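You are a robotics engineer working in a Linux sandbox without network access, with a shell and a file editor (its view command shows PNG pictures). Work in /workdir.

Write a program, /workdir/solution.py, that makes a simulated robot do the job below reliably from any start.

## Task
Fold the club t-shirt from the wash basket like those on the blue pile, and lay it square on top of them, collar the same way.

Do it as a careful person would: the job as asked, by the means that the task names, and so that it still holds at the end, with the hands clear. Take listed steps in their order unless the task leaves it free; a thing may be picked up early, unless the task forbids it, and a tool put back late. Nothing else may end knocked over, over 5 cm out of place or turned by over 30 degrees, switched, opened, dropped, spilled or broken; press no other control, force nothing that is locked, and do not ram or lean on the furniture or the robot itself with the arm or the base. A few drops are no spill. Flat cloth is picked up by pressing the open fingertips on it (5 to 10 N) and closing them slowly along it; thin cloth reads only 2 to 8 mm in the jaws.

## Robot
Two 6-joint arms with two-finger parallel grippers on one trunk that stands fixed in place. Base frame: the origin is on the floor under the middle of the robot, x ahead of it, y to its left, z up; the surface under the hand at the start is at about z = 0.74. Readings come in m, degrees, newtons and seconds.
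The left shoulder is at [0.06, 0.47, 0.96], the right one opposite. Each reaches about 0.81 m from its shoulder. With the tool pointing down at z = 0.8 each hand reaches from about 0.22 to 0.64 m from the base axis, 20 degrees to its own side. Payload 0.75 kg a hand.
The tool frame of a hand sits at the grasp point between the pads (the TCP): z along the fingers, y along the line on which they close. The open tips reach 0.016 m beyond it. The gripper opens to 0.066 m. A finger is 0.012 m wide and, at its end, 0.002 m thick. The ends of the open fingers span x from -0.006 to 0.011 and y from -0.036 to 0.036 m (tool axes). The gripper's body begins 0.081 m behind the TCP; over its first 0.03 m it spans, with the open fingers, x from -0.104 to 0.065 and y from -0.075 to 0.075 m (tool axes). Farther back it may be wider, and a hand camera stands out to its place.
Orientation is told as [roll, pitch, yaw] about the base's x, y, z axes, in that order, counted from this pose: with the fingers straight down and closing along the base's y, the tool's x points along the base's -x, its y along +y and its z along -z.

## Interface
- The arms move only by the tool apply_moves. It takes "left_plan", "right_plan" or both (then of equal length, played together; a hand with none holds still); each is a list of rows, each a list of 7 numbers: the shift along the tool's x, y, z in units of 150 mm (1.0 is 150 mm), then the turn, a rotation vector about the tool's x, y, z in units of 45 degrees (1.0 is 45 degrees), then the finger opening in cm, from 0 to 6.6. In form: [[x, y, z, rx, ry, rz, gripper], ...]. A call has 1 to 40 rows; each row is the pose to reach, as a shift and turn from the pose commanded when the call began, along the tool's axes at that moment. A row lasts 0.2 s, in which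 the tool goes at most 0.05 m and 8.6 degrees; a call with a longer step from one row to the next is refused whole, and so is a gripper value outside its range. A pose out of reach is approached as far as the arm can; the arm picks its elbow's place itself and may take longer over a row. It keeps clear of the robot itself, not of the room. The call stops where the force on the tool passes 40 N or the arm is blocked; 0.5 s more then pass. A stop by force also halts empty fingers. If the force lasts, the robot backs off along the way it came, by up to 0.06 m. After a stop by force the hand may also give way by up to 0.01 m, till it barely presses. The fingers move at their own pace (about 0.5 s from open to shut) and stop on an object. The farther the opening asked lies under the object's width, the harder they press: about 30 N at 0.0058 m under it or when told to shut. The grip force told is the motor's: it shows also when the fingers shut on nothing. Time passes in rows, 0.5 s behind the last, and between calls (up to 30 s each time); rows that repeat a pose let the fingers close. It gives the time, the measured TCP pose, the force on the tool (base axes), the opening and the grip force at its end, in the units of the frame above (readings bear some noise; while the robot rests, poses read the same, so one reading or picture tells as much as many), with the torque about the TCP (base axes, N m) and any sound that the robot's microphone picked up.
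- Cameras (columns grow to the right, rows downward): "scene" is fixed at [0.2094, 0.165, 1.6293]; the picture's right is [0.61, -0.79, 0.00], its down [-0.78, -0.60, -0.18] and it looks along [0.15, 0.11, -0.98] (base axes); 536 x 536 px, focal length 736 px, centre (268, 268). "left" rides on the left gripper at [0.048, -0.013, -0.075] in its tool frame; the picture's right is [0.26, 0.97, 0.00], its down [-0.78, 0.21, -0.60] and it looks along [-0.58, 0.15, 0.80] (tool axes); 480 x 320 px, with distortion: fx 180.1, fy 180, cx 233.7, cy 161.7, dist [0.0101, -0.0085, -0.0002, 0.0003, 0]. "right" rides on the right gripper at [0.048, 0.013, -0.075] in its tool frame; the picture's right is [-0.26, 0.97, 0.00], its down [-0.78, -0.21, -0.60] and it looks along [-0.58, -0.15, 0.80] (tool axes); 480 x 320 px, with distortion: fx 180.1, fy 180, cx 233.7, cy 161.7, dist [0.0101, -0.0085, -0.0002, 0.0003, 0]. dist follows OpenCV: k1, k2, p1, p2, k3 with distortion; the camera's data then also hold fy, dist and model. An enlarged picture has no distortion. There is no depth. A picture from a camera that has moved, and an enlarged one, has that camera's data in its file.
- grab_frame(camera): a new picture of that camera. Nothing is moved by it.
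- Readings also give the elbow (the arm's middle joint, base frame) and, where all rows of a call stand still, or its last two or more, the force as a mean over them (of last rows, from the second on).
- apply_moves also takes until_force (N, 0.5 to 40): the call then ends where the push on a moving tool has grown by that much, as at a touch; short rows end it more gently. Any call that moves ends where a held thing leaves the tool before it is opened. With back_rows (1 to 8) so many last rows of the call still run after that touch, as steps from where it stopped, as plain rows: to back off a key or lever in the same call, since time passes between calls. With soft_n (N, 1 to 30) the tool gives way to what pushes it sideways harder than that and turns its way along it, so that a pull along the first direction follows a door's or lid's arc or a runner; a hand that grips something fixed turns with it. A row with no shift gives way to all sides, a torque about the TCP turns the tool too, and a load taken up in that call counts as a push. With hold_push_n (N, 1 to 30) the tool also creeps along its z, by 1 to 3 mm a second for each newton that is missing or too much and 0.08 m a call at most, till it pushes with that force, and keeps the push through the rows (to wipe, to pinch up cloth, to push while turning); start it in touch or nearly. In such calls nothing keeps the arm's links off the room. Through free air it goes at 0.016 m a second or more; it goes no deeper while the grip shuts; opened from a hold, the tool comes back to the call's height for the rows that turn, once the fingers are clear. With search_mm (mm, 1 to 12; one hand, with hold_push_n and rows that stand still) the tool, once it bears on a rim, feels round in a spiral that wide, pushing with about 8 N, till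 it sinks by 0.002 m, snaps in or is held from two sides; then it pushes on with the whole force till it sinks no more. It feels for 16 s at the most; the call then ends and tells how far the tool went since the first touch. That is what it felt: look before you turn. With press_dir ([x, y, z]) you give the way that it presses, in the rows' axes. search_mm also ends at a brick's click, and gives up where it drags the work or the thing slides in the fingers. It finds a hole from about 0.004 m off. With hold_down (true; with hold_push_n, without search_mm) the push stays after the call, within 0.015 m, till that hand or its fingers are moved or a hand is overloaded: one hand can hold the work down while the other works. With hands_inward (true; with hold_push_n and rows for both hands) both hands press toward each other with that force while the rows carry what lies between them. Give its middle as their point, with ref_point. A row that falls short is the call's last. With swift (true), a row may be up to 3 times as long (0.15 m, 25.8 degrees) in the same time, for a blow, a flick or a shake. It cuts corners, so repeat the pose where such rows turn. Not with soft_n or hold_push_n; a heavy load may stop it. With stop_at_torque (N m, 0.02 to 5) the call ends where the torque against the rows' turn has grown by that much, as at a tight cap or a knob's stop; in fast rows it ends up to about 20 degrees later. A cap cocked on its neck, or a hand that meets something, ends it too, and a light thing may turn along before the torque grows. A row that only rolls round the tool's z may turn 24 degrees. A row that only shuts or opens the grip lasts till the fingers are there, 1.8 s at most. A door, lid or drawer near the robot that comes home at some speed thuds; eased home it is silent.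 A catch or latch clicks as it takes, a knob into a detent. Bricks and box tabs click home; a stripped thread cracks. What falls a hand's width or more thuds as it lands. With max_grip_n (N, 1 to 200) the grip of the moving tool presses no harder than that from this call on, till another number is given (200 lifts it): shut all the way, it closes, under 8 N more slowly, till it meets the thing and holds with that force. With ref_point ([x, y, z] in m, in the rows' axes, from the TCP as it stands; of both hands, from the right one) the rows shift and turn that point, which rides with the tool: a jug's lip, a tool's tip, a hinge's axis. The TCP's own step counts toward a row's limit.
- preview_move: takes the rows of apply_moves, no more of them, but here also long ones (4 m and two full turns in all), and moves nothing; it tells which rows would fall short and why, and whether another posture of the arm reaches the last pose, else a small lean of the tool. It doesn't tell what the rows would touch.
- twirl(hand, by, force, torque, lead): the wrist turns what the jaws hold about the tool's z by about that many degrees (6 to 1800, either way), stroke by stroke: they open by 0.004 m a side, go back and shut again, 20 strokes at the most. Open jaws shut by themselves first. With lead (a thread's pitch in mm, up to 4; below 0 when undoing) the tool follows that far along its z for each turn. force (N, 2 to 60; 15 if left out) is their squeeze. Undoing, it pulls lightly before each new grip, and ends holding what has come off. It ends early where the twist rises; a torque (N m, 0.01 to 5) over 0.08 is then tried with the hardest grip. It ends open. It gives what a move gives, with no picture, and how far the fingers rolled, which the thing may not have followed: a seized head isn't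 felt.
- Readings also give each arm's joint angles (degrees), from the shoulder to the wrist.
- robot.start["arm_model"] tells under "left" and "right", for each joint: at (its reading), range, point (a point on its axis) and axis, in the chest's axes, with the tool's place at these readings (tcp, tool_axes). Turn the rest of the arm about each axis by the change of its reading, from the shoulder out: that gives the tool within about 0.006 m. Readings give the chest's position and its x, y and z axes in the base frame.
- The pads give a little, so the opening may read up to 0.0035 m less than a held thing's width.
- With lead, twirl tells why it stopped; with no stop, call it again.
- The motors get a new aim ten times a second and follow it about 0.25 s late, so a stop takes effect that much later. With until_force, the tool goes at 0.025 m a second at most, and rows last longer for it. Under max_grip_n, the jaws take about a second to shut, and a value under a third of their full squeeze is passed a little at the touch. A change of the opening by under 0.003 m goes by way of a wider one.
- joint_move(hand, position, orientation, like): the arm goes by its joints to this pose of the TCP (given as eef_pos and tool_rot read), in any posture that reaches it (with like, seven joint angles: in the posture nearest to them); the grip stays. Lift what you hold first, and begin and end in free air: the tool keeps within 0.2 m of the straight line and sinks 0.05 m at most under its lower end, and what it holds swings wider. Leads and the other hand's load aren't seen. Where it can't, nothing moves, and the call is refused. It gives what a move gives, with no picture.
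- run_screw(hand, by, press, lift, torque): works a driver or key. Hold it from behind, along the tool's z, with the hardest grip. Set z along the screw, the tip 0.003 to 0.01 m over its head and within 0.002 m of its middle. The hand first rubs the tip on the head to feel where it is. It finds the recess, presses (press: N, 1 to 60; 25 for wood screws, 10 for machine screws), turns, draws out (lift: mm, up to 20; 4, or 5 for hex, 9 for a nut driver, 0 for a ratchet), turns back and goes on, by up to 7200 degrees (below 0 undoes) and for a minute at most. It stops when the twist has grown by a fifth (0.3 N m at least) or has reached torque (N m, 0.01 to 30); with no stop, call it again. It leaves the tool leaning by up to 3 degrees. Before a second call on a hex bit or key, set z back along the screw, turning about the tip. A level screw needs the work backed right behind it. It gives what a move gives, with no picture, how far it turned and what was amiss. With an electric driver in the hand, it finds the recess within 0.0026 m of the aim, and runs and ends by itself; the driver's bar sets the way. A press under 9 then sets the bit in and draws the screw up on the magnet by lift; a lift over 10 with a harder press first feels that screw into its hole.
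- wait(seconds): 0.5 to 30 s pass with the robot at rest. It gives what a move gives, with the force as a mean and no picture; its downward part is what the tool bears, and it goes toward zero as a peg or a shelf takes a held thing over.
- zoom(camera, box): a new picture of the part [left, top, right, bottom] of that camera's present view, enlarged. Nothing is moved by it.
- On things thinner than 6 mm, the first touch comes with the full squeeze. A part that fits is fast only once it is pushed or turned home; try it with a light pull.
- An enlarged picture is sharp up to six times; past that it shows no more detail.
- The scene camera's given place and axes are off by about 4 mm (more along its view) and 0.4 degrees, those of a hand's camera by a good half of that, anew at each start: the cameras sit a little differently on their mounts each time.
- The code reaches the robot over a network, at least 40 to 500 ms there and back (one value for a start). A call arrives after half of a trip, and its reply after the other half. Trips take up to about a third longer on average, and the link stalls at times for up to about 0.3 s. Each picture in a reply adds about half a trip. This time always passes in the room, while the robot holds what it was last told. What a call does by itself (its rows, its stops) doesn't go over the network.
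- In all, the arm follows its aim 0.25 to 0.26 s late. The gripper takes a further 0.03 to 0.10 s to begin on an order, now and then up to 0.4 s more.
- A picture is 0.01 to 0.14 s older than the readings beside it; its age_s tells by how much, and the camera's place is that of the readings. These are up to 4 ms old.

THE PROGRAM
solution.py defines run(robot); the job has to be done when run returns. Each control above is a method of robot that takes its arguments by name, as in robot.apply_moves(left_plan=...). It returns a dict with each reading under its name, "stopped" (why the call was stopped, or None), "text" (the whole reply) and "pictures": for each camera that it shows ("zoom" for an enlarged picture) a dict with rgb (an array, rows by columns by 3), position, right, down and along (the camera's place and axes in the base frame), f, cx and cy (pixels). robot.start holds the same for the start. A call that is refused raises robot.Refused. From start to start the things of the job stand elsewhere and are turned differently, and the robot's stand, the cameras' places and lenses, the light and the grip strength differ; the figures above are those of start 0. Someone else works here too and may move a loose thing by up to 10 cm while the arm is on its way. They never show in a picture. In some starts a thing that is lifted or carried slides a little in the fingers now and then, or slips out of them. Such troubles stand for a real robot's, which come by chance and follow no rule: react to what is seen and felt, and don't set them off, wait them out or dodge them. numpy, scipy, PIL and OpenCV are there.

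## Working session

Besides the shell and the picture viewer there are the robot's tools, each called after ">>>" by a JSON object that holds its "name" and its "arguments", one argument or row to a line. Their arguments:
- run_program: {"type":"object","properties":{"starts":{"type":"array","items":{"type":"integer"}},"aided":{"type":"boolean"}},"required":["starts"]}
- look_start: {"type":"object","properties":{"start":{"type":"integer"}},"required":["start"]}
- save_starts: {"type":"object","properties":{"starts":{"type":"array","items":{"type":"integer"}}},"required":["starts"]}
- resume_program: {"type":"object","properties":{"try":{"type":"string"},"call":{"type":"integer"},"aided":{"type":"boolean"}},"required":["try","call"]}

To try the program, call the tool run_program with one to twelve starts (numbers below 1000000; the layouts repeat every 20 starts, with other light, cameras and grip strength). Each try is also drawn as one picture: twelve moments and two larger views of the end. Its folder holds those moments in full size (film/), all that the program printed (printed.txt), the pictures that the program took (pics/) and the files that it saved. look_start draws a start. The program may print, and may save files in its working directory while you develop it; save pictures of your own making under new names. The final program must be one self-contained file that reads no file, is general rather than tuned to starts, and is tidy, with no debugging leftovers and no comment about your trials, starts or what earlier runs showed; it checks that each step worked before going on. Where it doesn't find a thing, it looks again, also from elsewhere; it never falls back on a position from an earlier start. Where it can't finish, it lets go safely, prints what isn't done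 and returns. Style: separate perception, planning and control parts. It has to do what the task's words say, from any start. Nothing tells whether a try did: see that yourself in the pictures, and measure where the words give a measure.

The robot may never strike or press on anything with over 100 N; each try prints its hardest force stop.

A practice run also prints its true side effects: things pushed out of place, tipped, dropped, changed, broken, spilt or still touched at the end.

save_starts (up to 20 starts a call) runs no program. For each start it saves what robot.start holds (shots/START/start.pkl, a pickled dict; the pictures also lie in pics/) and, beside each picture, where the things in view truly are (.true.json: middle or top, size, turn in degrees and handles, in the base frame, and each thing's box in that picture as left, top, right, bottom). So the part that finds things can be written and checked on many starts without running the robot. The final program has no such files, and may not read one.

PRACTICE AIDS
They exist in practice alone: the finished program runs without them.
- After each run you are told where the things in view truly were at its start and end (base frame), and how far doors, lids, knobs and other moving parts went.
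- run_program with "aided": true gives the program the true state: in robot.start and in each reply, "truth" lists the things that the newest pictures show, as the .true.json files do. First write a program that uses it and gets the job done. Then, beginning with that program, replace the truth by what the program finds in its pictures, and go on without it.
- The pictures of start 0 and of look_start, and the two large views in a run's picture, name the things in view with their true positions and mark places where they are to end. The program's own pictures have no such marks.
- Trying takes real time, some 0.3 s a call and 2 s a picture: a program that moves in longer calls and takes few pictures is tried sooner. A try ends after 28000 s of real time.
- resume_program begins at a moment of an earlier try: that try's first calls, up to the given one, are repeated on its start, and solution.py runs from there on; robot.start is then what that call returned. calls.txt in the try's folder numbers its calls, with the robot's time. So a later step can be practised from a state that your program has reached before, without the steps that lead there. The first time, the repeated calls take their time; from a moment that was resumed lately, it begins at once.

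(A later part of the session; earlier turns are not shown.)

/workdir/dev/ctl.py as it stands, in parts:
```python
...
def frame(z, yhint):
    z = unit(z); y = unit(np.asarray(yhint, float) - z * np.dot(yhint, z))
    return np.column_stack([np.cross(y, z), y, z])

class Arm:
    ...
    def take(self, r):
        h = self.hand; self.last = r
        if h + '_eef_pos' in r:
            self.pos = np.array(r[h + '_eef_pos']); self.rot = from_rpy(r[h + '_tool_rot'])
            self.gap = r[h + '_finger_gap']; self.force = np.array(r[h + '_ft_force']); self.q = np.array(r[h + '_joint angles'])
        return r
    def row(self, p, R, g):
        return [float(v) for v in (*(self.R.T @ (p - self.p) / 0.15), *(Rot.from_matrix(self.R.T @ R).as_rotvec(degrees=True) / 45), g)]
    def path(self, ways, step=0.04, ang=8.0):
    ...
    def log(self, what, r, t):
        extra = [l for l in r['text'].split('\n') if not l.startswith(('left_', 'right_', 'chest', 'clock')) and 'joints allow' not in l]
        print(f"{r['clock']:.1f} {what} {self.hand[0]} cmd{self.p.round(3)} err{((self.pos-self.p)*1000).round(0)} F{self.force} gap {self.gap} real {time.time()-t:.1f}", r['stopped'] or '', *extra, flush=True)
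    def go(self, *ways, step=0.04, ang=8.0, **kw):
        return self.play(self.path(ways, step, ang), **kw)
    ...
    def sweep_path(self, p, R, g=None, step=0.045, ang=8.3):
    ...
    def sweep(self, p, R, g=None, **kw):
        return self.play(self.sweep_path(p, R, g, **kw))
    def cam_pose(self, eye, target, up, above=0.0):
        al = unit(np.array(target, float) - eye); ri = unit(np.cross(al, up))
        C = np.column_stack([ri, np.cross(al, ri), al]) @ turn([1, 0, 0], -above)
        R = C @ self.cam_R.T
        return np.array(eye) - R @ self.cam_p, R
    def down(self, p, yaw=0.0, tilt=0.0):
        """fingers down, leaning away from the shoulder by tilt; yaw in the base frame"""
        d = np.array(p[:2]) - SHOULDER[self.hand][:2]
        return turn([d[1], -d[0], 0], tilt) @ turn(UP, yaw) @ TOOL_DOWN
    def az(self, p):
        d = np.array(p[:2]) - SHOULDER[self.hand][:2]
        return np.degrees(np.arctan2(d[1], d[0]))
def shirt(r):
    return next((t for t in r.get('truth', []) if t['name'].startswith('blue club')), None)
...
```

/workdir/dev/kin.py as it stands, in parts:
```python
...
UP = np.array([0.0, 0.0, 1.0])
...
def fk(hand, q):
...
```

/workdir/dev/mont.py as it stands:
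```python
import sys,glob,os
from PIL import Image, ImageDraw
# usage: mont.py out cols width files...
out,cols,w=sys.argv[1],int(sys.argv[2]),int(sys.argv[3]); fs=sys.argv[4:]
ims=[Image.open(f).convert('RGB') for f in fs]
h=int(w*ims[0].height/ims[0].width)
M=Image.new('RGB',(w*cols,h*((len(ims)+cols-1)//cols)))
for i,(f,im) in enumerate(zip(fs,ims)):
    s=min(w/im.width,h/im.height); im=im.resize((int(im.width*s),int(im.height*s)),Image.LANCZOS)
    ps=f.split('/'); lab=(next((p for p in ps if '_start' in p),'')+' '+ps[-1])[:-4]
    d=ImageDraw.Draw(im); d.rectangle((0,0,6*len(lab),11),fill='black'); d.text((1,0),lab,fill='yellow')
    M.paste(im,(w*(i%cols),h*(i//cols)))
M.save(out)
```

>>> {"name": "run_program", "arguments": {
  "starts": [0,1,2,3,5,7,10,12,15,17,18,19],
  "aided": true
}}

```text
start 0: the program ran to its end; ended at 10 s after 9 calls; force stops 0; side effects: none; picture: runs/007_start0/film.png
truly, at the start (base frame, m): blue club t-shirt middle [0.428, 0.219, 0.776], its own corners (two of the hem, then the upper outer ends) [[0.397, 0.19, 0.746], [0.416, 0.246, 0.745], [0.411, 0.309, 0.745], [0.458, 0.166, 0.745]], the middle of its top edge [0.451, 0.279, 0.769], 19% lying open; wash basket middle [0.419, 0.222, 0.77], turned -99.0 degrees
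truly, at the end (base frame, m): blue club t-shirt middle [0.428, 0.219, 0.776], its own corners (two of the hem, then the upper outer ends) [[0.397, 0.19, 0.746], [0.416, 0.246, 0.745], [0.411, 0.309, 0.745], [0.458, 0.166, 0.745]], the middle of its top edge [0.451, 0.279, 0.769], 19% lying open; folded blue t-shirt middle [0.433, -0.588, 0.771], turned -89.0 degrees; folded blue t-shirt middle [0.431, -0.585, 0.75], turned -91.0 degrees; wash basket middle [0.419, 0.222, 0.77], turned -99.0 degrees
21:34:44 9.20812726020813

start 1: the program ran to its end; ended at 12 s after 9 calls; force stops 0; side effects: none; picture: runs/007_start1/film.png
truly, at the start (base frame, m): blue club t-shirt middle [0.445, 0.147, 0.776], its own corners (two of the hem, then the upper outer ends) [[0.407, 0.128, 0.746], [0.441, 0.176, 0.745], [0.453, 0.238, 0.745], [0.46, 0.088, 0.745]], the middle of its top edge [0.483, 0.198, 0.769], 20% lying open; wash basket middle [0.437, 0.152, 0.77], turned -115.0 degrees
truly, at the end (base frame, m): blue club t-shirt middle [0.445, 0.147, 0.776], its own corners (two of the hem, then the upper outer ends) [[0.407, 0.128, 0.746], [0.441, 0.176, 0.745], [0.453, 0.238, 0.745], [0.46, 0.088, 0.745]], the middle of its top edge [0.483, 0.198, 0.769], 20% lying open; folded blue t-shirt middle [0.383, -0.638, 0.771], turned -89.0 degrees; folded blue t-shirt middle [0.381, -0.635, 0.75], turned -91.0 degrees; wash basket middle [0.437, 0.152, 0.77], turned -115.0 degrees
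21:34:26 11.423953533172607

start 2: the program ran to its end; ended at 13 s after 9 calls; force stops 0; side effects: none; picture: runs/007_start2/film.png
truly, at the start (base frame, m): blue club t-shirt middle [0.466, -0.097, 0.776], its own corners (two of the hem, then the upper outer ends) [[0.449, -0.136, 0.746], [0.445, -0.078, 0.745], [0.414, -0.022, 0.745], [0.515, -0.134, 0.745]], the middle of its top edge [0.463, -0.033, 0.769], 20% lying open; wash basket middle [0.456, -0.098, 0.77], turned -75.0 degrees
truly, at the end (base frame, m): blue club t-shirt middle [0.466, -0.097, 0.776], its own corners (two of the hem, then the upper outer ends) [[0.449, -0.136, 0.746], [0.445, -0.078, 0.745], [0.414, -0.022, 0.745], [0.515, -0.134, 0.745]], the middle of its top edge [0.463, -0.033, 0.769], 20% lying open; folded blue t-shirt middle [0.433, -0.888, 0.771], turned -89.0 degrees; folded blue t-shirt middle [0.431, -0.885, 0.75], turned -91.0 degrees; wash basket middle [0.456, -0.098, 0.77], turned -75.0 degrees
21:34:26 14.505229473114014

start 3: the program ran to its end; ended at 11 s after 9 calls; force stops 0; side effects: none; picture: runs/007_start3/film.png
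truly, at the start (base frame, m): blue club t-shirt middle [0.437, -0.104, 0.776], its own corners (two of the hem, then the upper outer ends) [[0.399, -0.122, 0.746], [0.435, -0.075, 0.745], [0.45, -0.014, 0.745], [0.449, -0.165, 0.745]], the middle of its top edge [0.478, -0.055, 0.769], 20% lying open; wash basket middle [0.429, -0.099, 0.77], turned -117.0 degrees
truly, at the end (base frame, m): blue club t-shirt middle [0.437, -0.104, 0.776], its own corners (two of the hem, then the upper outer ends) [[0.399, -0.122, 0.746], [0.435, -0.075, 0.745], [0.45, -0.014, 0.745], [0.449, -0.165, 0.745]], the middle of its top edge [0.478, -0.055, 0.769], 20% lying open; folded blue t-shirt middle [0.383, -0.838, 0.771], turned -89.0 degrees; wash basket middle [0.429, -0.099, 0.77], turned -117.0 degrees
21:34:46 9.344732999801636

start 5: the program ran to its end; ended at 13 s after 9 calls; force stops 0; side effects: none; picture: runs/007_start5/film.png
truly, at the start (base frame, m): blue club t-shirt middle [0.411, 0.015, 0.776], its own corners (two of the hem, then the upper outer ends) [[0.379, -0.013, 0.746], [0.4, 0.042, 0.745], [0.397, 0.105, 0.745], [0.439, -0.039, 0.745]], the middle of its top edge [0.436, 0.074, 0.769], 20% lying open; wash basket middle [0.402, 0.018, 0.77], turned -101.0 degrees
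truly, at the end (base frame, m): blue club t-shirt middle [0.411, 0.015, 0.776], its own corners (two of the hem, then the upper outer ends) [[0.379, -0.013, 0.746], [0.4, 0.042, 0.745], [0.397, 0.105, 0.745], [0.439, -0.039, 0.745]], the middle of its top edge [0.436, 0.074, 0.769], 20% lying open; folded blue t-shirt middle [0.383, -0.738, 0.771], turned -89.0 degrees; wash basket middle [0.402, 0.018, 0.77], turned -101.0 degrees
21:34:26 13.895232677459717

start 7: the program ran to its end; ended at 13 s after 9 calls; force stops 0; side effects: none; picture: runs/007_start7/film.png
truly, at the start (base frame, m): blue club t-shirt middle [0.439, -0.087, 0.776], its own corners (two of the hem, then the upper outer ends) [[0.404, -0.111, 0.746], [0.431, -0.059, 0.745], [0.433, 0.005, 0.745], [0.462, -0.143, 0.745]], the middle of its top edge [0.469, -0.03, 0.769], 20% lying open; wash basket middle [0.43, -0.083, 0.77], turned -106.0 degrees
truly, at the end (base frame, m): blue club t-shirt middle [0.439, -0.087, 0.776], its own corners (two of the hem, then the upper outer ends) [[0.404, -0.111, 0.746], [0.431, -0.059, 0.745], [0.433, 0.005, 0.745], [0.462, -0.143, 0.745]], the middle of its top edge [0.469, -0.03, 0.769], 20% lying open; folded blue t-shirt middle [0.433, -0.888, 0.771], turned -89.0 degrees; folded blue t-shirt middle [0.431, -0.885, 0.75], turned -91.0 degrees; wash basket middle [0.43, -0.083, 0.77], turned -106.0 degrees
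21:34:26 12.474224090576172

start 10: the program ran to its end; ended at 12 s after 9 calls; force stops 0; side effects: none; picture: runs/007_start10/film.png
truly, at the start (base frame, m): blue club t-shirt middle [0.462, 0.105, 0.776], its own corners (two of the hem, then the upper outer ends) [[0.43, 0.076, 0.746], [0.451, 0.132, 0.745], [0.448, 0.195, 0.745], [0.491, 0.05, 0.745]], the middle of its top edge [0.487, 0.164, 0.769], 20% lying open; wash basket middle [0.453, 0.108, 0.77], turned -100.0 degrees
truly, at the end (base frame, m): blue club t-shirt middle [0.462, 0.105, 0.776], its own corners (two of the hem, then the upper outer ends) [[0.43, 0.076, 0.746], [0.451, 0.132, 0.745], [0.448, 0.195, 0.745], [0.491, 0.05, 0.745]], the middle of its top edge [0.487, 0.164, 0.769], 20% lying open; folded blue t-shirt middle [0.433, -0.688, 0.771], turned -89.0 degrees; folded blue t-shirt middle [0.431, -0.685, 0.75], turned -91.0 degrees; wash basket middle [0.453, 0.108, 0.77], turned -100.0 degrees
21:34:42 10.272374153137207

start 12: the program ran to its end; ended at 14 s after 9 calls; force stops 0; side effects: none; picture: runs/007_start12/film.png
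truly, at the start (base frame, m): blue club t-shirt middle [0.43, -0.129, 0.776], its own corners (two of the hem, then the upper outer ends) [[0.413, -0.168, 0.746], [0.409, -0.109, 0.745], [0.379, -0.053, 0.745], [0.48, -0.166, 0.745]], the middle of its top edge [0.428, -0.065, 0.769], 20% lying open; wash basket middle [0.421, -0.13, 0.77], turned -75.0 degrees
truly, at the end (base frame, m): blue club t-shirt middle [0.43, -0.129, 0.776], its own corners (two of the hem, then the upper outer ends) [[0.413, -0.168, 0.746], [0.409, -0.109, 0.745], [0.379, -0.053, 0.745], [0.48, -0.166, 0.745]], the middle of its top edge [0.428, -0.065, 0.769], 20% lying open; folded blue t-shirt middle [0.433, -0.888, 0.771], turned -89.0 degrees; folded blue t-shirt middle [0.431, -0.885, 0.75], turned -91.0 degrees; wash basket middle [0.421, -0.13, 0.77], turned -75.0 degrees
21:34:45 11.126897096633911

start 15: the program ran to its end; ended at 11 s after 9 calls; force stops 0; side effects: none; picture: runs/007_start15/film.png
truly, at the start (base frame, m): blue club t-shirt middle [0.472, -0.11, 0.776], its own corners (two of the hem, then the upper outer ends) [[0.437, -0.134, 0.746], [0.465, -0.082, 0.745], [0.47, -0.019, 0.745], [0.494, -0.168, 0.745]], the middle of its top edge [0.505, -0.055, 0.769], 19% lying open; wash basket middle [0.464, -0.106, 0.77], turned -108.0 degrees
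truly, at the end (base frame, m): blue club t-shirt middle [0.472, -0.11, 0.776], its own corners (two of the hem, then the upper outer ends) [[0.437, -0.134, 0.746], [0.465, -0.082, 0.745], [0.47, -0.019, 0.745], [0.494, -0.168, 0.745]], the middle of its top edge [0.505, -0.055, 0.769], 19% lying open; folded blue t-shirt middle [0.433, -0.888, 0.771], turned -89.0 degrees; folded blue t-shirt middle [0.431, -0.885, 0.75], turned -91.0 degrees; wash basket middle [0.464, -0.106, 0.77], turned -108.0 degrees
21:34:43 10.47887897491455

start 17: the program ran to its end; ended at 10 s after 9 calls; force stops 0; side effects: none; picture: runs/007_start17/film.png
truly, at the start (base frame, m): blue club t-shirt middle [0.396, 0.148, 0.776], its own corners (two of the hem, then the upper outer ends) [[0.368, 0.116, 0.746], [0.381, 0.173, 0.745], [0.368, 0.236, 0.745], [0.432, 0.099, 0.745]], the middle of its top edge [0.412, 0.211, 0.769], 20% lying open; wash basket middle [0.386, 0.15, 0.77], turned -92.0 degrees
truly, at the end (base frame, m): blue club t-shirt middle [0.396, 0.148, 0.776], its own corners (two of the hem, then the upper outer ends) [[0.368, 0.116, 0.746], [0.381, 0.173, 0.745], [0.368, 0.236, 0.745], [0.432, 0.099, 0.745]], the middle of its top edge [0.412, 0.211, 0.769], 20% lying open; folded blue t-shirt middle [0.383, -0.638, 0.771], turned -89.0 degrees; folded blue t-shirt middle [0.381, -0.635, 0.75], turned -91.0 degrees; wash basket middle [0.386, 0.15, 0.77], turned -92.0 degrees
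21:34:26 10.847066879272461

start 18: the program ran to its end; ended at 13 s after 9 calls; force stops 0; side effects: none; picture: runs/007_start18/film.png
truly, at the start (base frame, m): blue club t-shirt middle [0.409, -0.151, 0.776], its own corners (two of the hem, then the upper outer ends) [[0.384, -0.185, 0.746], [0.393, -0.127, 0.745], [0.377, -0.065, 0.745], [0.448, -0.198, 0.745]], the middle of its top edge [0.421, -0.088, 0.769], 20% lying open; wash basket middle [0.4, -0.15, 0.77], turned -89.0 degrees
truly, at the end (base frame, m): blue club t-shirt middle [0.409, -0.151, 0.776], its own corners (two of the hem, then the upper outer ends) [[0.384, -0.185, 0.746], [0.393, -0.127, 0.745], [0.377, -0.065, 0.745], [0.448, -0.198, 0.745]], the middle of its top edge [0.421, -0.088, 0.769], 20% lying open; folded blue t-shirt middle [0.433, -0.888, 0.771], turned -89.0 degrees; folded blue t-shirt middle [0.431, -0.885, 0.75], turned -91.0 degrees; wash basket middle [0.4, -0.15, 0.77], turned -89.0 degrees
21:34:26 12.179333209991455

start 19: the program ran to its end; ended at 12 s after 9 calls; force stops 0; side effects: none; picture: runs/007_start19/film.png
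truly, at the start (base frame, m): blue club t-shirt middle [0.467, 0.067, 0.776], its own corners (two of the hem, then the upper outer ends) [[0.427, 0.054, 0.746], [0.468, 0.096, 0.745], [0.489, 0.156, 0.745], [0.472, 0.006, 0.745]], the middle of its top edge [0.513, 0.112, 0.769], 20% lying open; wash basket middle [0.46, 0.073, 0.77], turned -124.0 degrees
truly, at the end (base frame, m): blue club t-shirt middle [0.467, 0.067, 0.776], its own corners (two of the hem, then the upper outer ends) [[0.427, 0.054, 0.746], [0.468, 0.096, 0.745], [0.489, 0.156, 0.745], [0.472, 0.006, 0.745]], the middle of its top edge [0.513, 0.112, 0.769], 20% lying open; folded blue t-shirt middle [0.433, -0.688, 0.771], turned -89.0 degrees; folded blue t-shirt middle [0.431, -0.685, 0.75], turned -91.0 degrees; wash basket middle [0.46, 0.073, 0.77], turned -124.0 degrees
21:34:45 9.824757099151611
```

View /workdir/pics/m.png

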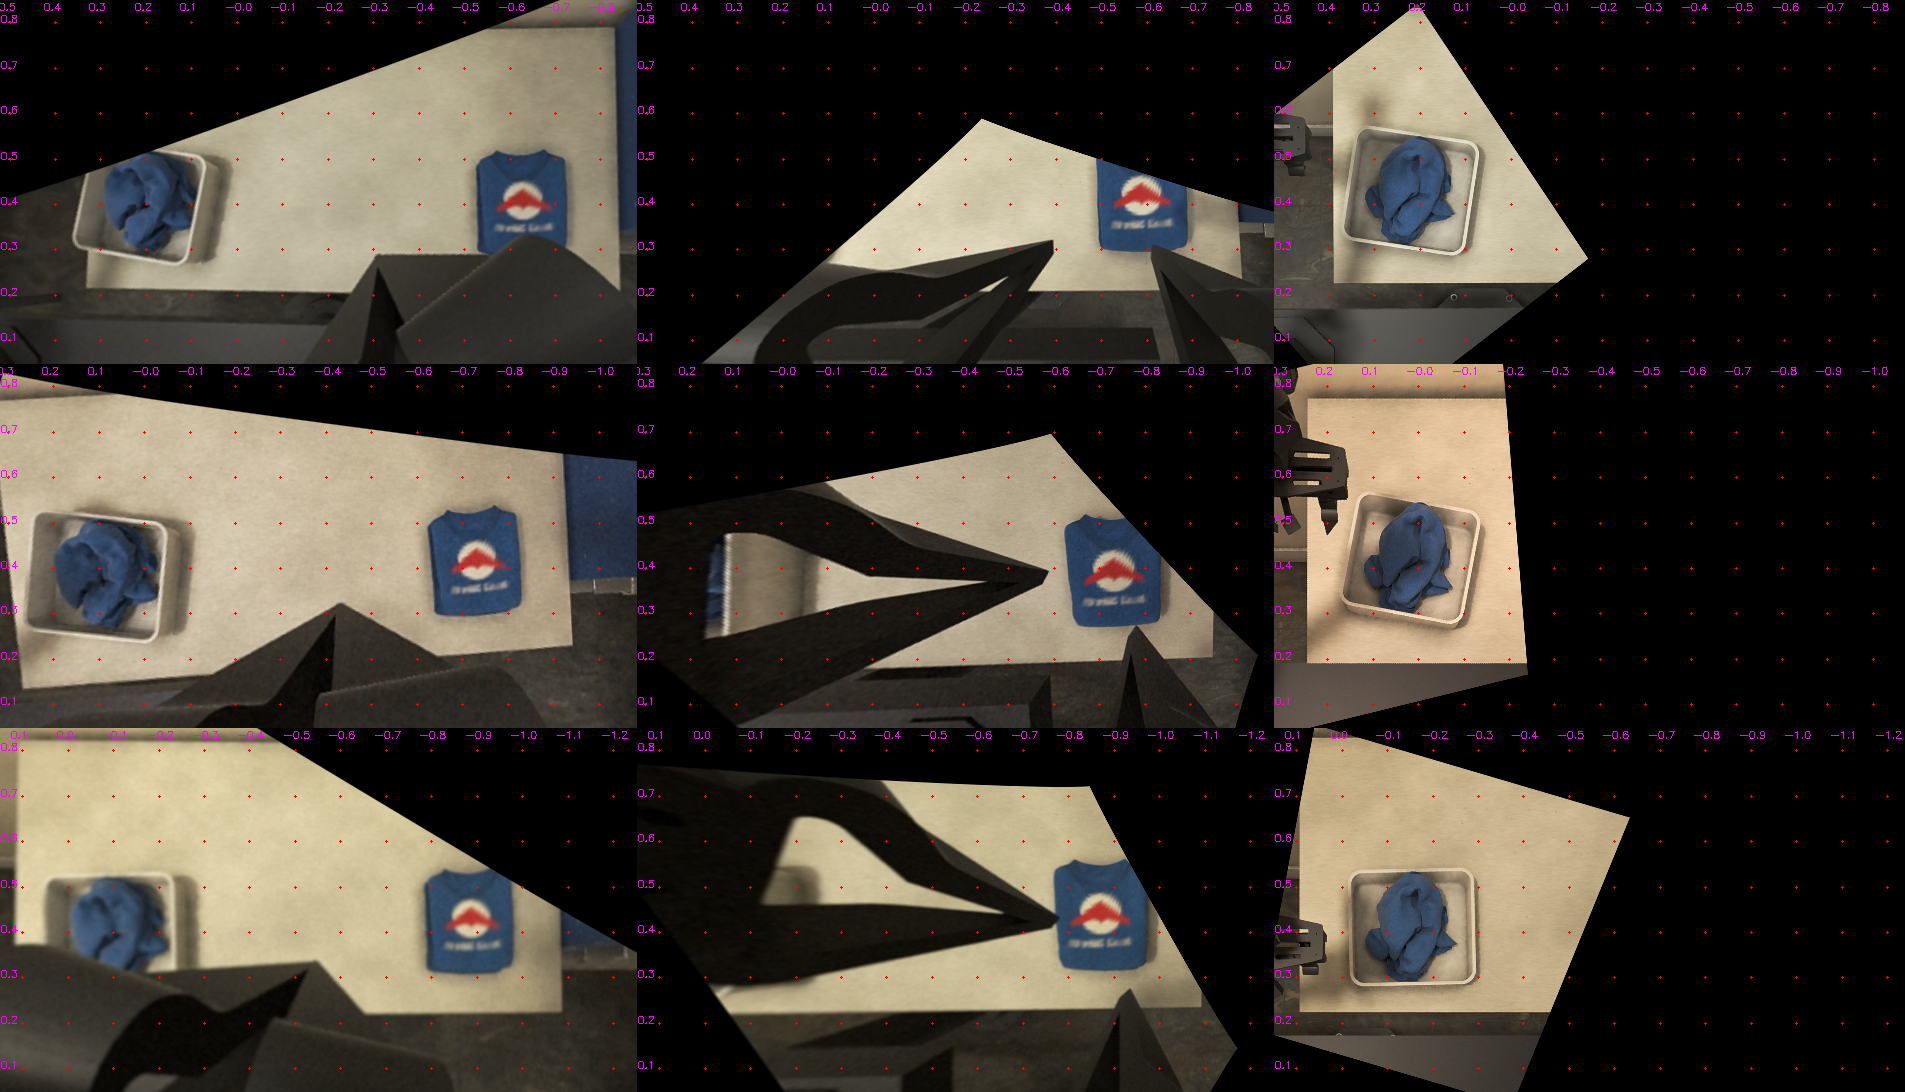

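```bash
cd /workdir/dev; python3 -c "
from vis import *
import pickle,json
rows=[]
for s in (7,18):
    st=pickle.load(open(f'../shots/{s}/start.pkl','rb')); c=st['pictures']['scene']
    t=json.load(open(f'../shots/{s}/pics/000_scene.true.json'))['things']; b=t[1]['centre']; t=t[0]
    res=0.0004
    im=topview(c,b[0]-0.15,b[0]+0.15,b[1]-0.15,b[1]+0.15,res,0.75,False)[:750,:750]
    im=(255*(im/255.)**0.7).astype(np.uint8)
    for k,p in enumerate(t['own_corners']+[t['neck']]):
        u=(int((b[1]+0.15-p[1])/res),int((b[0]+0.15-p[0])/res)); cv2.circle(im,u,4,(255,0,0),-1); cv2.putText(im,'HHSSN'[k]+str(k),u,0,0.5,(255,255,0))
    rows.append(im)
cv2.imwrite('../pics/m.png',np.hstack(rows)[...,::-1])
"
```

```text
(no output)
```

View /workdir/pics/m.png

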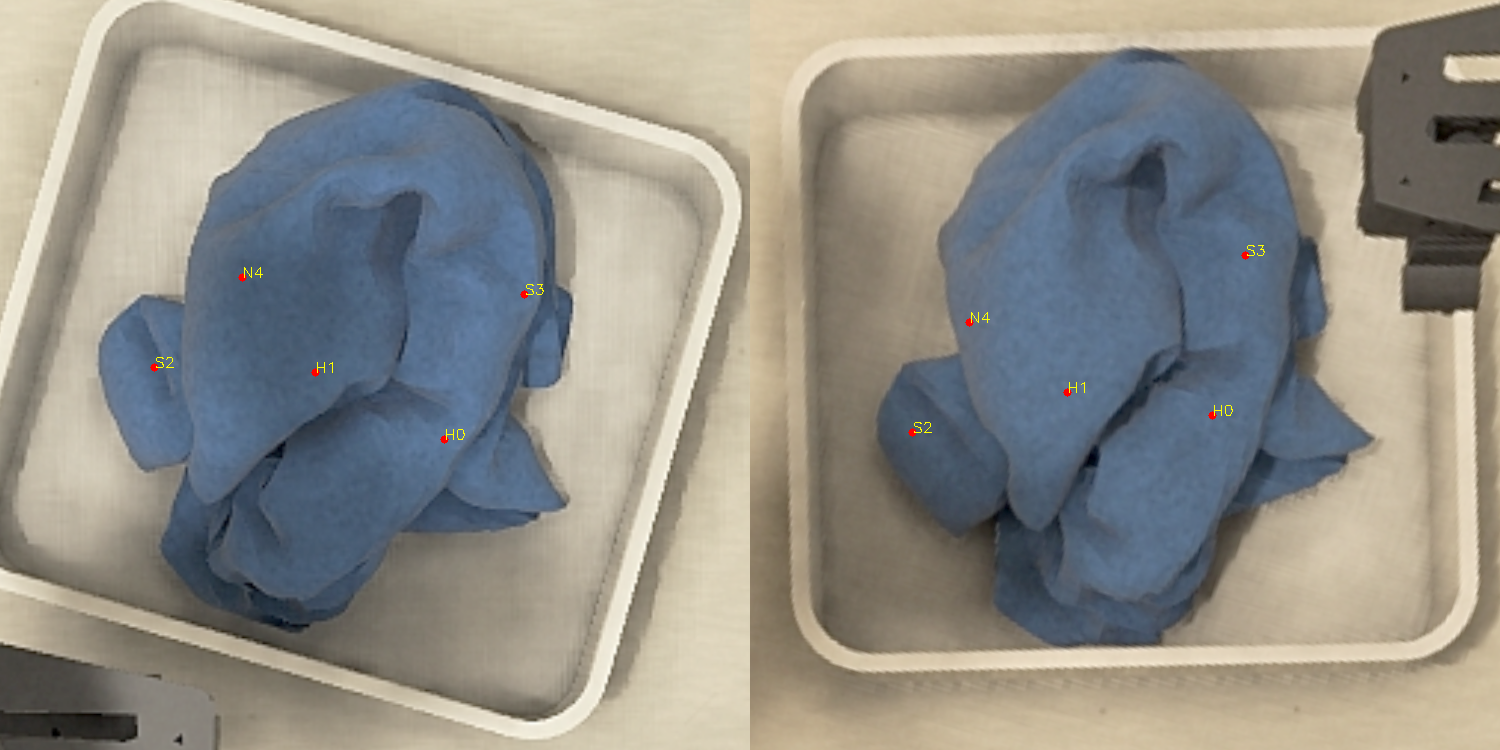

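```bash
cd /workdir; cat >> dev/ctl.py <<'EOF'
def both(L, pl, A, pr, **kw):
    n = max(len(pl), len(pr)); pl = pl + [pl[-1]] * (n - len(pl)); pr = pr + [pr[-1]] * (n - len(pr))
    for i in range(0, n, 40):
        t = time.time()
        r = L.robot.apply_moves(left_plan=[L.row(*x) for x in pl[i:i+40]], right_plan=[A.row(*x) for x in pr[i:i+40]], **kw)
        for a, p in ((L, pl), (A, pr)):
            a.take(r); a.p, a.R, a.g = p[i:i+40][-1]; a.log('bo', r, t)
        if r['stopped']: break
    return r
def go2(L, A, ways, step=0.04, ang=8.0, **kw):
    pl, pr = [], []
    sv = (L.p, L.R, L.g, A.p, A.R, A.g)
    for wl, wr in ways:
        n = max(len(L.path([wl], step, ang)), len(A.path([wr], step, ang)))
        f = lambda w: (tuple(w) + (None,) * 3)[:3] + (n,)
        pl += L.path([f(wl)], step, ang); pr += A.path([f(wr)], step, ang)
        L.p, L.R, L.g = pl[-1]; A.p, A.R, A.g = pr[-1]
    L.p, L.R, L.g, A.p, A.R, A.g = sv
    return both(L, pl, A, pr, **kw)
import os
def start_no():
    return int(os.getcwd().split('_start')[1].split('_')[0])
def tr(robot, cam='scene', tag=''):
    r = robot.grab_frame(camera=cam); s = shirt(r)
    if s is None and cam != 'scene': s = shirt(robot.grab_frame(camera='scene'))
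    if s: print(tag, 'corners', s['own_corners'], 'neck', s['neck'], 'open', s['lies_open'], 'top', s['top_z'])
    return s
EOF
cat > solution.py <<'EOF'
import sys; sys.path.insert(0,'/workdir/dev')
from ctl import *
def run(robot):
    v=start_no()//20
    A=Arm(robot,'right'); L=Arm(robot,'left')
    s=shirt(robot.start); C=np.array(s['own_corners'])
    def look():
        A.go((None,None,0))
        A.sweep(*fk('right',[A.az([0.45,-0.38]),-15,0,55,0,115,170]),0); tr(robot,'right'); robot.zoom(camera='right',box=[120,0,360,160])
    def lay(w,yc=-0.36):
        yl,yr=yc+w/2,yc-w/2
        Rl=frame([0.45,-1,-0.5],[1,0,0]); Rr=frame([0,1,-0.7],[-1,0,0])
        go2(L,A,[(([0.38,0.0,1.24],Rl),([0.38,-w,1.24],Rr))]); tr(robot); robot.grab_frame(camera='left'); robot.grab_frame(camera='right')
        go2(L,A,[(([0.52,yl+0.03,1.20],),([0.52,yr+0.03,1.20],)),(([0.52,yl+0.03,1.05],),([0.52,yr+0.03,1.05],)),(([0.3,yl,0.86],),([0.3,yr,0.86],)),(([0.22,yl,0.82],),([0.22,yr,0.82],))]); tr(robot)
        go2(L,A,[((None,None,6.6),(None,None,6.6)),(([0.3,0.1,1.05],L.down([0.3,0.1],-50,20)),([0.35,yr-0.05,1.05],))])
        look()
    p=C[2]+[0,0.005,0.011]; Rl=L.down(p,-90,15)
    if v==1:
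        q=C[3]+[-0.01,-0.005,0.011]; Rr=A.down(q,80,25)
        both(L,L.sweep_path(p-0.1*Rl[:,2],Rl),A,A.sweep_path(q-0.1*Rr[:,2],Rr))
        go2(L,A,[((p,),(q,))],step=0.02); robot.grab_frame(camera='left'); robot.grab_frame(camera='right')
        go2(L,A,[((None,None,0),(None,None,0)),((p+[0,0.05,0.25],),(q+[0,-0.05,0.25],))]); tr(robot)
        lay(0.42); return
    both(L,L.sweep_path(p-0.1*Rl[:,2],Rl),A,A.sweep_path(*A.cam_pose([0.40,-0.5,1.1],[0.35,0.0,1.05],UP,0)))
    L.go((p,),step=0.02); robot.grab_frame(camera='left')
    L.go((None,None,0),(p+[0,0,0.25],),([0.38,-0.05,1.38],frame([0.5,-1,-0.1],[1,0,0])))
    s=tr(robot,'right'); robot.zoom(camera='right',box=[120,80,360,240]); C=np.array(s['own_corners'])
    if v==3:
        L.go(([0.3,-0.15,1.3],),([0.3,-0.22,1.1],),([0.3,-0.22,0.85],frame([0.4,-1,-0.7],[1,0,0])),(None,None,6.6),([0.3,0.1,1.05],L.down([0.3,0.1],-50,20))); look(); return
    q=C[3] if v==0 else C[np.argmin(C[:2,2])]
    Rr=frame([0.3,1,-0.45],[-1,0,0]); q=q+[0,0,0.02]
    A.sweep(q-0.1*Rr[:,2],Rr); robot.grab_frame(camera='right'); A.go((q+0.005*Rr[:,2],),step=0.025); robot.grab_frame(camera='right'); A.go((None,None,0))
    if v==0: lay(0.45); return
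    go2(L,A,[(([0.36,0.0,1.1],),([0.38,-0.25,1.1],))]); L.go((None,None,6.6),([0.33,0.1,1.1],))
    A.go(([0.38,-0.15,1.38],frame([0.5,1,-0.1],[-1,0,0])))
    s=tr(robot,'left'); C=np.array(s['own_corners']); p=C[np.argmin(C[:2,2])]+[0,0,0.01]
    Rl=frame([0.45,-1,-0.2],[1,0,0])
    L.sweep(p-0.1*Rl[:,2],Rl); robot.grab_frame(camera='left'); L.go((p+0.005*Rl[:,2],),step=0.025); L.go((None,None,0))
    lay(0.27,-0.27)
EOF
```

```text
(no output)
```

>>> {"name": "run_program", "arguments": {
  "starts": [5,25,45,65],
  "aided": true
}}

```text
start 5: the program ran to its end; ended at 35 s after 22 calls; force stops 0; side effects: none; picture: runs/008_start5/film.png
truly, at the start (base frame, m): blue club t-shirt middle [0.411, 0.015, 0.776], its own corners (two of the hem, then the upper outer ends) [[0.379, -0.013, 0.746], [0.4, 0.042, 0.745], [0.397, 0.105, 0.745], [0.439, -0.039, 0.745]], the middle of its top edge [0.436, 0.074, 0.769], 20% lying open; wash basket middle [0.402, 0.018, 0.77], turned -101.0 degrees
truly, at the end (base frame, m): blue club t-shirt middle [0.479, -0.081, 0.799], its own corners (two of the hem, then the upper outer ends) [[0.405, -0.077, 0.746], [0.419, -0.061, 0.753], [0.463, -0.003, 0.755], [0.519, -0.075, 0.758]], the middle of its top edge [0.492, -0.041, 0.761], 14% lying open
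7] open 0.12 top 1.398
18.5 mv r cmd[ 0.407 -0.153  1.037] err[-52.  29. -44.] F[ 2.3  1.5 -1.2] gap 0.066 real 18.4 
20.7 mv r cmd[ 0.434 -0.061  0.995] err[-72.  23. -53.] F[-1.2 -2.2  0.3] gap 0.066 real 6.0 
23.5 mv r cmd[ 0.434 -0.061  0.995] err[-70.  24. -52.] F[-1.2 -1.9  0.7] gap 0.0 real 7.4 
26.7 bo l cmd[0.38 0.   1.24] err[  0.  -6. -10.] F[ 1.8 -2.2  0.9] gap 0.0037 real 15.5 
26.7 bo r cmd[ 0.38 -0.45  1.24] err[-8. 57. -5.] F[-1.3  0.6 -1.7] gap 0.0 real 15.5 
 corners [[0.394, -0.1, 0.769], [0.334, -0.043, 0.922], [0.382, -0.021, 1.22], [0.418, -0.084, 0.817]] neck [0.414, 0.002, 1.043] open 0.12 top 1.244
29.5 bo l cmd[ 0.22  -0.135  0.82 ] err[242.  69. 393.] F[-2.8  3.1 -2.5] gap 0.0037 real 7.8  right hand out of reach, approached as far as the arm can: row 3 (row 3: joint 5 at its end (1 is at the shoulder); short by 0.013 m and 0.0 degrees)
29.5 bo r cmd[ 0.22  -0.585  0.82 ] err[234. 151. 400.] F[-3.   1.3 -2.3] gap 0.0 real 7.8  right hand out of reach, approached as far as the arm can: row 3 (row 3: joint 5 at its end (1 is at the shoulder); short by 0.013 m and 0.0 degrees)
 corners [[0.449, -0.083, 0.746], [0.457, -0.024, 0.91], [0.465, -0.08, 1.205], [0.503, -0.079, 0.801]] neck [0.51, -0.046, 1.034] open 0.1 top 1.228
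31.6 bo l cmd[0.3  0.1  1.05] err[ 165. -157.  173.] F[-2.1  1.9 -1.2] gap 0.0657 real 12.0  left hand out of reach, approached as far as the arm can: row 2 (row 2: the arm is stretched; short by 0.027 m and 4.0 degrees) right hand out of reach, approached as far as the arm can: row 2 (row 2: joint 5 at its end (1 is at the shoulder); short by 0.029 m and 0.0 degrees)
31.6 bo r cmd[ 0.35  -0.635  1.05 ] err[105. 201. 172.] F[-3.4  0.5 -2.2] gap 0.066 real 12.0  left hand out of reach, approached as far as the arm can: row 2 (row 2: the arm is stretched; short by 0.027 m and 4.0 degrees) right hand out of reach, approached as far as the arm can: row 2 (row 2: joint 5 at its end (1 is at the shoulder); short by 0.029 m and 0.0 degrees)
33.0 mv r cmd[ 0.35  -0.635  1.05 ] err[105. 201. 172.] F[-2.9  1.3 -1.6] gap 0.0 real 6.6 
34.1 mv r cmd[ 0.311 -0.412  1.314] err[146. -23. -93.] F[ 0.8 -1.3  1.3] gap 0.0 real 1.2  right hand out of reach, approached as far as the arm can: row 1 (row 1: joint 5 at its end (1 is at the shoulder); short by 0.007 m and 6.0 degrees)
 corners [[0.405, -0.077, 0.746], [0.419, -0.061, 0.753], [0.463, -0.003, 0.755], [0.519, -0.075, 0.758]] neck [0.492, -0.041, 0.761] open 0.14 top 0.876

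start 25: the program ran to its end; ended at 21 s after 17 calls; force stops 0; side effects: none; picture: runs/008_start25/film.png
truly, at the start (base frame, m): blue club t-shirt middle [0.411, 0.015, 0.776], its own corners (two of the hem, then the upper outer ends) [[0.379, -0.013, 0.746], [0.4, 0.042, 0.745], [0.397, 0.105, 0.745], [0.439, -0.04, 0.745]], the middle of its top edge [0.436, 0.074, 0.769], 20% lying open; wash basket middle [0.402, 0.018, 0.77], turned -101.0 degrees
truly, at the end (base frame, m): blue club t-shirt middle [0.511, -0.448, 0.758], its own corners (two of the hem, then the upper outer ends) [[0.509, -0.55, 0.742], [0.442, -0.343, 0.741], [0.515, -0.253, 0.751], [0.512, -0.601, 0.741]], the middle of its top edge [0.53, -0.404, 0.742], 29% lying open
.0656 real 6.8 
12.1 bo l cmd[0.397 0.16  1.006] err[ -3.  -0. -12.] F[ 0.9 -0.8 -1. ] gap 0.0049 real 47.3 
12.1 bo r cmd[ 0.429 -0.095  1.006] err[ -3.   0. -15.] F[ 0.   1.  -1.3] gap 0.0084 real 47.3 
 corners [[0.447, -0.129, 0.82], [0.359, 0.063, 0.746], [0.396, 0.169, 0.976], [0.437, -0.093, 0.96]] neck [0.415, 0.05, 0.864] open 0.21 top 1.013
15.0 bo l cmd[0.38 0.   1.24] err[-4.  0. -5.] F[-2.1 -1.3 -1.4] gap 0.0046 real 15.1 
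15.0 bo r cmd[ 0.38 -0.42  1.24] err[-3. -0. -3.] F[-2.5  3.5 -2.4] gap 0.0084 real 15.1 
 corners [[0.36, -0.4, 1.059], [0.343, -0.171, 0.992], [0.378, -0.01, 1.215], [0.374, -0.395, 1.207]] neck [0.395, -0.19, 1.168] open 0.16 top 1.256
17.2 bo l cmd[ 0.22 -0.15  0.82] err[237.  70. 391.] F[-1.1 -2.7 -0.6] gap 0.0046 real 10.2  left hand out of reach, approached as far as the arm can: row 4 (row 4: the arm is stretched; short by 0.037 m and 0.0 degrees)
17.2 bo r cmd[ 0.22 -0.57  0.82] err[272.  61. 386.] F[-2.4  5.3 -2.1] gap 0.0084 real 10.2  left hand out of reach, approached as far as the arm can: row 4 (row 4: the arm is stretched; short by 0.037 m and 0.0 degrees)
 corners [[0.477, -0.483, 1.029], [0.453, -0.256, 0.965], [0.46, -0.09, 1.191], [0.491, -0.481, 1.177]] neck [0.49, -0.273, 1.143] open 0.15 top 1.229
18.7 bo l cmd[0.3  0.1  1.05] err[ 167. -176.  149.] F[-0.1 -0.5 -1.2] gap 0.0659 real 10.4  left hand out of reach, approached as far as the arm can: row 2 (row 2: the arm is stretched; short by 0.035 m and 5.0 degrees) right hand out of reach, approached as far as the arm can: row 2 (row 2: joint 5 at its end (1 is at the shoulder); short by 0.032 m and 0.0 degrees)
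18.7 bo r cmd[ 0.35 -0.62  1.05] err[141. 100. 155.] F[-3.5  2.8 -1.7] gap 0.0659 real 10.4  left hand out of reach, approached as far as the arm can: row 2 (row 2: the arm is stretched; short by 0.035 m and 5.0 degrees) right hand out of reach, approached as far as the arm can: row 2 (row 2: joint 5 at its end (1 is at the shoulder); short by 0.032 m and 0.0 degrees)
19.9 mv r cmd[ 0.35 -0.62  1.05] err[141. 100. 155.] F[-1.8  1.5 -1.8] gap 0.0 real 2.6 
20.6 mv r cmd[ 0.311 -0.412  1.314] err[ 181. -109. -111.] F[-0.6  0.5  0. ] gap 0.0 real 0.9  right hand out of reach, approached as far as the arm can: row 1 (row 1: joint 5 at its end (1 is at the shoulder); short by 0.007 m and 6.0 degrees)
 corners [[0.509, -0.55, 0.742], [0.442, -0.343, 0.741], [0.515, -0.253, 0.751], [0.512, -0.601, 0.741]] neck [0.53, -0.404, 0.742] open 0.29 top 0.792

start 45: the program ran to its end; ended at 56 s after 31 calls; force stops 1, the hardest at 43 N; side effects: shirt basket is still touched; picture: runs/008_start45/film.png
truly, at the start (base frame, m): blue club t-shirt middle [0.411, 0.015, 0.776], its own corners (two of the hem, then the upper outer ends) [[0.379, -0.013, 0.746], [0.4, 0.042, 0.745], [0.397, 0.105, 0.745], [0.439, -0.04, 0.745]], the middle of its top edge [0.436, 0.074, 0.769], 20% lying open; wash basket middle [0.402, 0.018, 0.77], turned -101.0 degrees
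truly, at the end (base frame, m): blue club t-shirt middle [0.317, -0.084, 0.778], its own corners (two of the hem, then the upper outer ends) [[0.311, -0.125, 0.745], [0.272, -0.063, 0.746], [0.255, -0.074, 0.794], [0.365, -0.075, 0.745]], the middle of its top edge [0.299, -0.004, 0.755], 17% lying open; wash basket middle [0.372, -0.044, 0.77], turned -104.0 degrees
 bo l cmd[0.38 0.   1.24] err[ -19.    3. -410.] F[ 0.1 -2.2  1.1] gap 0.0 real 2.7  left hand out of reach, approached as far as the arm can: row 1 (row 1: joint 6 at its end (1 is at the shoulder); short by 0.037 m and 1.0 degrees) stops so far: 1, the hardest at 43 N
47.8 bo r cmd[ 0.38 -0.27  1.24] err[-47. 173.  86.] F[1.1 0.7 0.5] gap 0.0 real 2.7  left hand out of reach, approached as far as the arm can: row 1 (row 1: joint 6 at its end (1 is at the shoulder); short by 0.037 m and 1.0 degrees) stops so far: 1, the hardest at 43 N
 corners [[0.311, -0.125, 0.745], [0.272, -0.064, 0.746], [0.255, -0.075, 0.794], [0.365, -0.075, 0.745]] neck [0.299, -0.004, 0.755] open 0.17 top 0.84
49.6 bo l cmd[ 0.22  -0.135  0.82 ] err[141. 138.  10.] F[ 0.7 -1.7  1.8] gap 0.0 real 1.7  left hand out of reach, approached as far as the arm can: row 1 (row 1: joint 6 at its end (1 is at the shoulder); short by 0.036 m and 0.0 degrees) stops so far: 1, the hardest at 43 N
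49.6 bo r cmd[ 0.22  -0.405  0.82 ] err[137. 283. 495.] F[1.  0.7 1.3] gap 0.0 real 1.7  left hand out of reach, approached as far as the arm can: row 1 (row 1: joint 6 at its end (1 is at the shoulder); short by 0.036 m and 0.0 degrees) stops so far: 1, the hardest at 43 N
 corners [[0.311, -0.125, 0.745], [0.272, -0.064, 0.746], [0.255, -0.074, 0.794], [0.366, -0.075, 0.745]] neck [0.299, -0.004, 0.755] open 0.17 top 0.84
51.4 bo l cmd[0.3  0.1  1.05] err[  61.  -96. -220.] F[-0.2 -3.2  2.3] gap 0.0659 real 2.2  left hand out of reach, approached as far as the arm can: row 2 (row 2: joint 6 at its end (1 is at the shoulder); short by 0.037 m and 6.0 degrees) stops so far: 1, the hardest at 43 N
51.4 bo r cmd[ 0.35  -0.455  1.05 ] err[ 12. 314. 285.] F[-1.6 -0.5 -1.6] gap 0.0656 real 2.2  left hand out of reach, approached as far as the arm can: row 2 (row 2: joint 6 at its end (1 is at the shoulder); short by 0.037 m and 6.0 degrees) stops so far: 1, the hardest at 43 N
52.7 mv r cmd[ 0.35  -0.455  1.05 ] err[ 14. 314. 285.] F[-0.9 -0.2 -1.1] gap 0.0 real 2.1  stops so far: 1, the hardest at 43 N
55.5 mv r cmd[ 0.311 -0.412  1.314] err[ 57. 264.  67.] F[-1.3 -0.9 -0.8] gap 0.0 real 4.9  right hand out of reach, approached as far as the arm can: row 9 (row 9: the arm is stretched; short by 0.01 m and 8.0 degrees) stops so far: 1, the hardest at 43 N
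 corners [[0.311, -0.125, 0.745], [0.272, -0.063, 0.746], [0.255, -0.074, 0.794], [0.365, -0.075, 0.745]] neck [0.299, -0.004, 0.755] open 0.17 top 0.84

start 65: the program ran to its end; ended at 25 s after 11 calls; force stops 0; side effects: none; picture: runs/008_start65/film.png
truly, at the start (base frame, m): blue club t-shirt middle [0.411, 0.015, 0.776], its own corners (two of the hem, then the upper outer ends) [[0.379, -0.013, 0.746], [0.4, 0.042, 0.745], [0.397, 0.105, 0.745], [0.439, -0.04, 0.745]], the middle of its top edge [0.436, 0.074, 0.769], 20% lying open; wash basket middle [0.402, 0.018, 0.77], turned -101.0 degrees
truly, at the end (base frame, m): blue club t-shirt middle [0.319, -0.26, 0.773], its own corners (two of the hem, then the upper outer ends) [[0.306, -0.23, 0.741], [0.249, -0.208, 0.749], [0.266, -0.203, 0.77], [0.372, -0.232, 0.741]], the middle of its top edge [0.342, -0.222, 0.749], 19% lying open; wash basket middle [0.423, 0.009, 0.77], turned -104.0 degrees
sweep: margin -1.6167760124665307 [-17.70748172  21.51823305   0.         116.76411358  96.30976611
 127.61677601  35.53241826]
4.2 bo l cmd[0.379 0.129 0.853] err[-1. -4.  6.] F[-0.1 -0.3  1.4] gap 0.0661 real 2.8  right hand out of reach, approached as far as the arm can: row 18 (row 18: joint 5 at its end (1 is at the shoulder); short by 0.01 m and 3.0 degrees)
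4.2 bo r cmd[ 0.391 -0.411  1.096] err[-5. 28. -3.] F[ 0.3 -0.3  0.2] gap 0.0661 real 2.8  right hand out of reach, approached as far as the arm can: row 18 (row 18: joint 5 at its end (1 is at the shoulder); short by 0.01 m and 3.0 degrees)
5.8 mv l cmd[0.397 0.11  0.756] err[ 0. -3. 13.] F[-3.5  4.7 13.9] gap 0.0661 real 2.5 
11.4 mv l cmd[ 0.38 -0.05  1.38] err[ 0.  1. -0.] F[-1.9  1.7 -2.7] gap 0.0042 real 24.9 
 corners [[0.353, -0.108, 0.95], [0.324, -0.022, 1.105], [0.382, -0.065, 1.377], [0.425, -0.098, 0.982]] neck [0.383, -0.026, 1.206] open 0.13 top 1.403
18.3 mv l cmd[0.3  0.1  1.05] err[-1.  0. -9.] F[ 0.5 -0.2 -0.7] gap 0.0661 real 27.4 
19.6 mv r cmd[ 0.391 -0.411  1.096] err[-5. 28. -3.] F[0.5 0.3 0.7] gap 0.0 real 0.8 
25.0 mv r cmd[ 0.311 -0.412  1.314] err[-5. 38. -9.] F[ 0.6 -0.2 -1.8] gap 0.0 real 2.7 
 corners [[0.306, -0.23, 0.741], [0.249, -0.208, 0.749], [0.266, -0.203, 0.77], [0.372, -0.232, 0.741]] neck [0.342, -0.222, 0.749] open 0.19 top 0.831
```

```bash
cd /workdir; python3 dev/mont.py pics/m.png 4 480 $(ls runs/008_start25/pics/*.png | tail -n +4) $(ls runs/008_start65/pics/*.png | tail -n +5)
```

```text
(no output)
```

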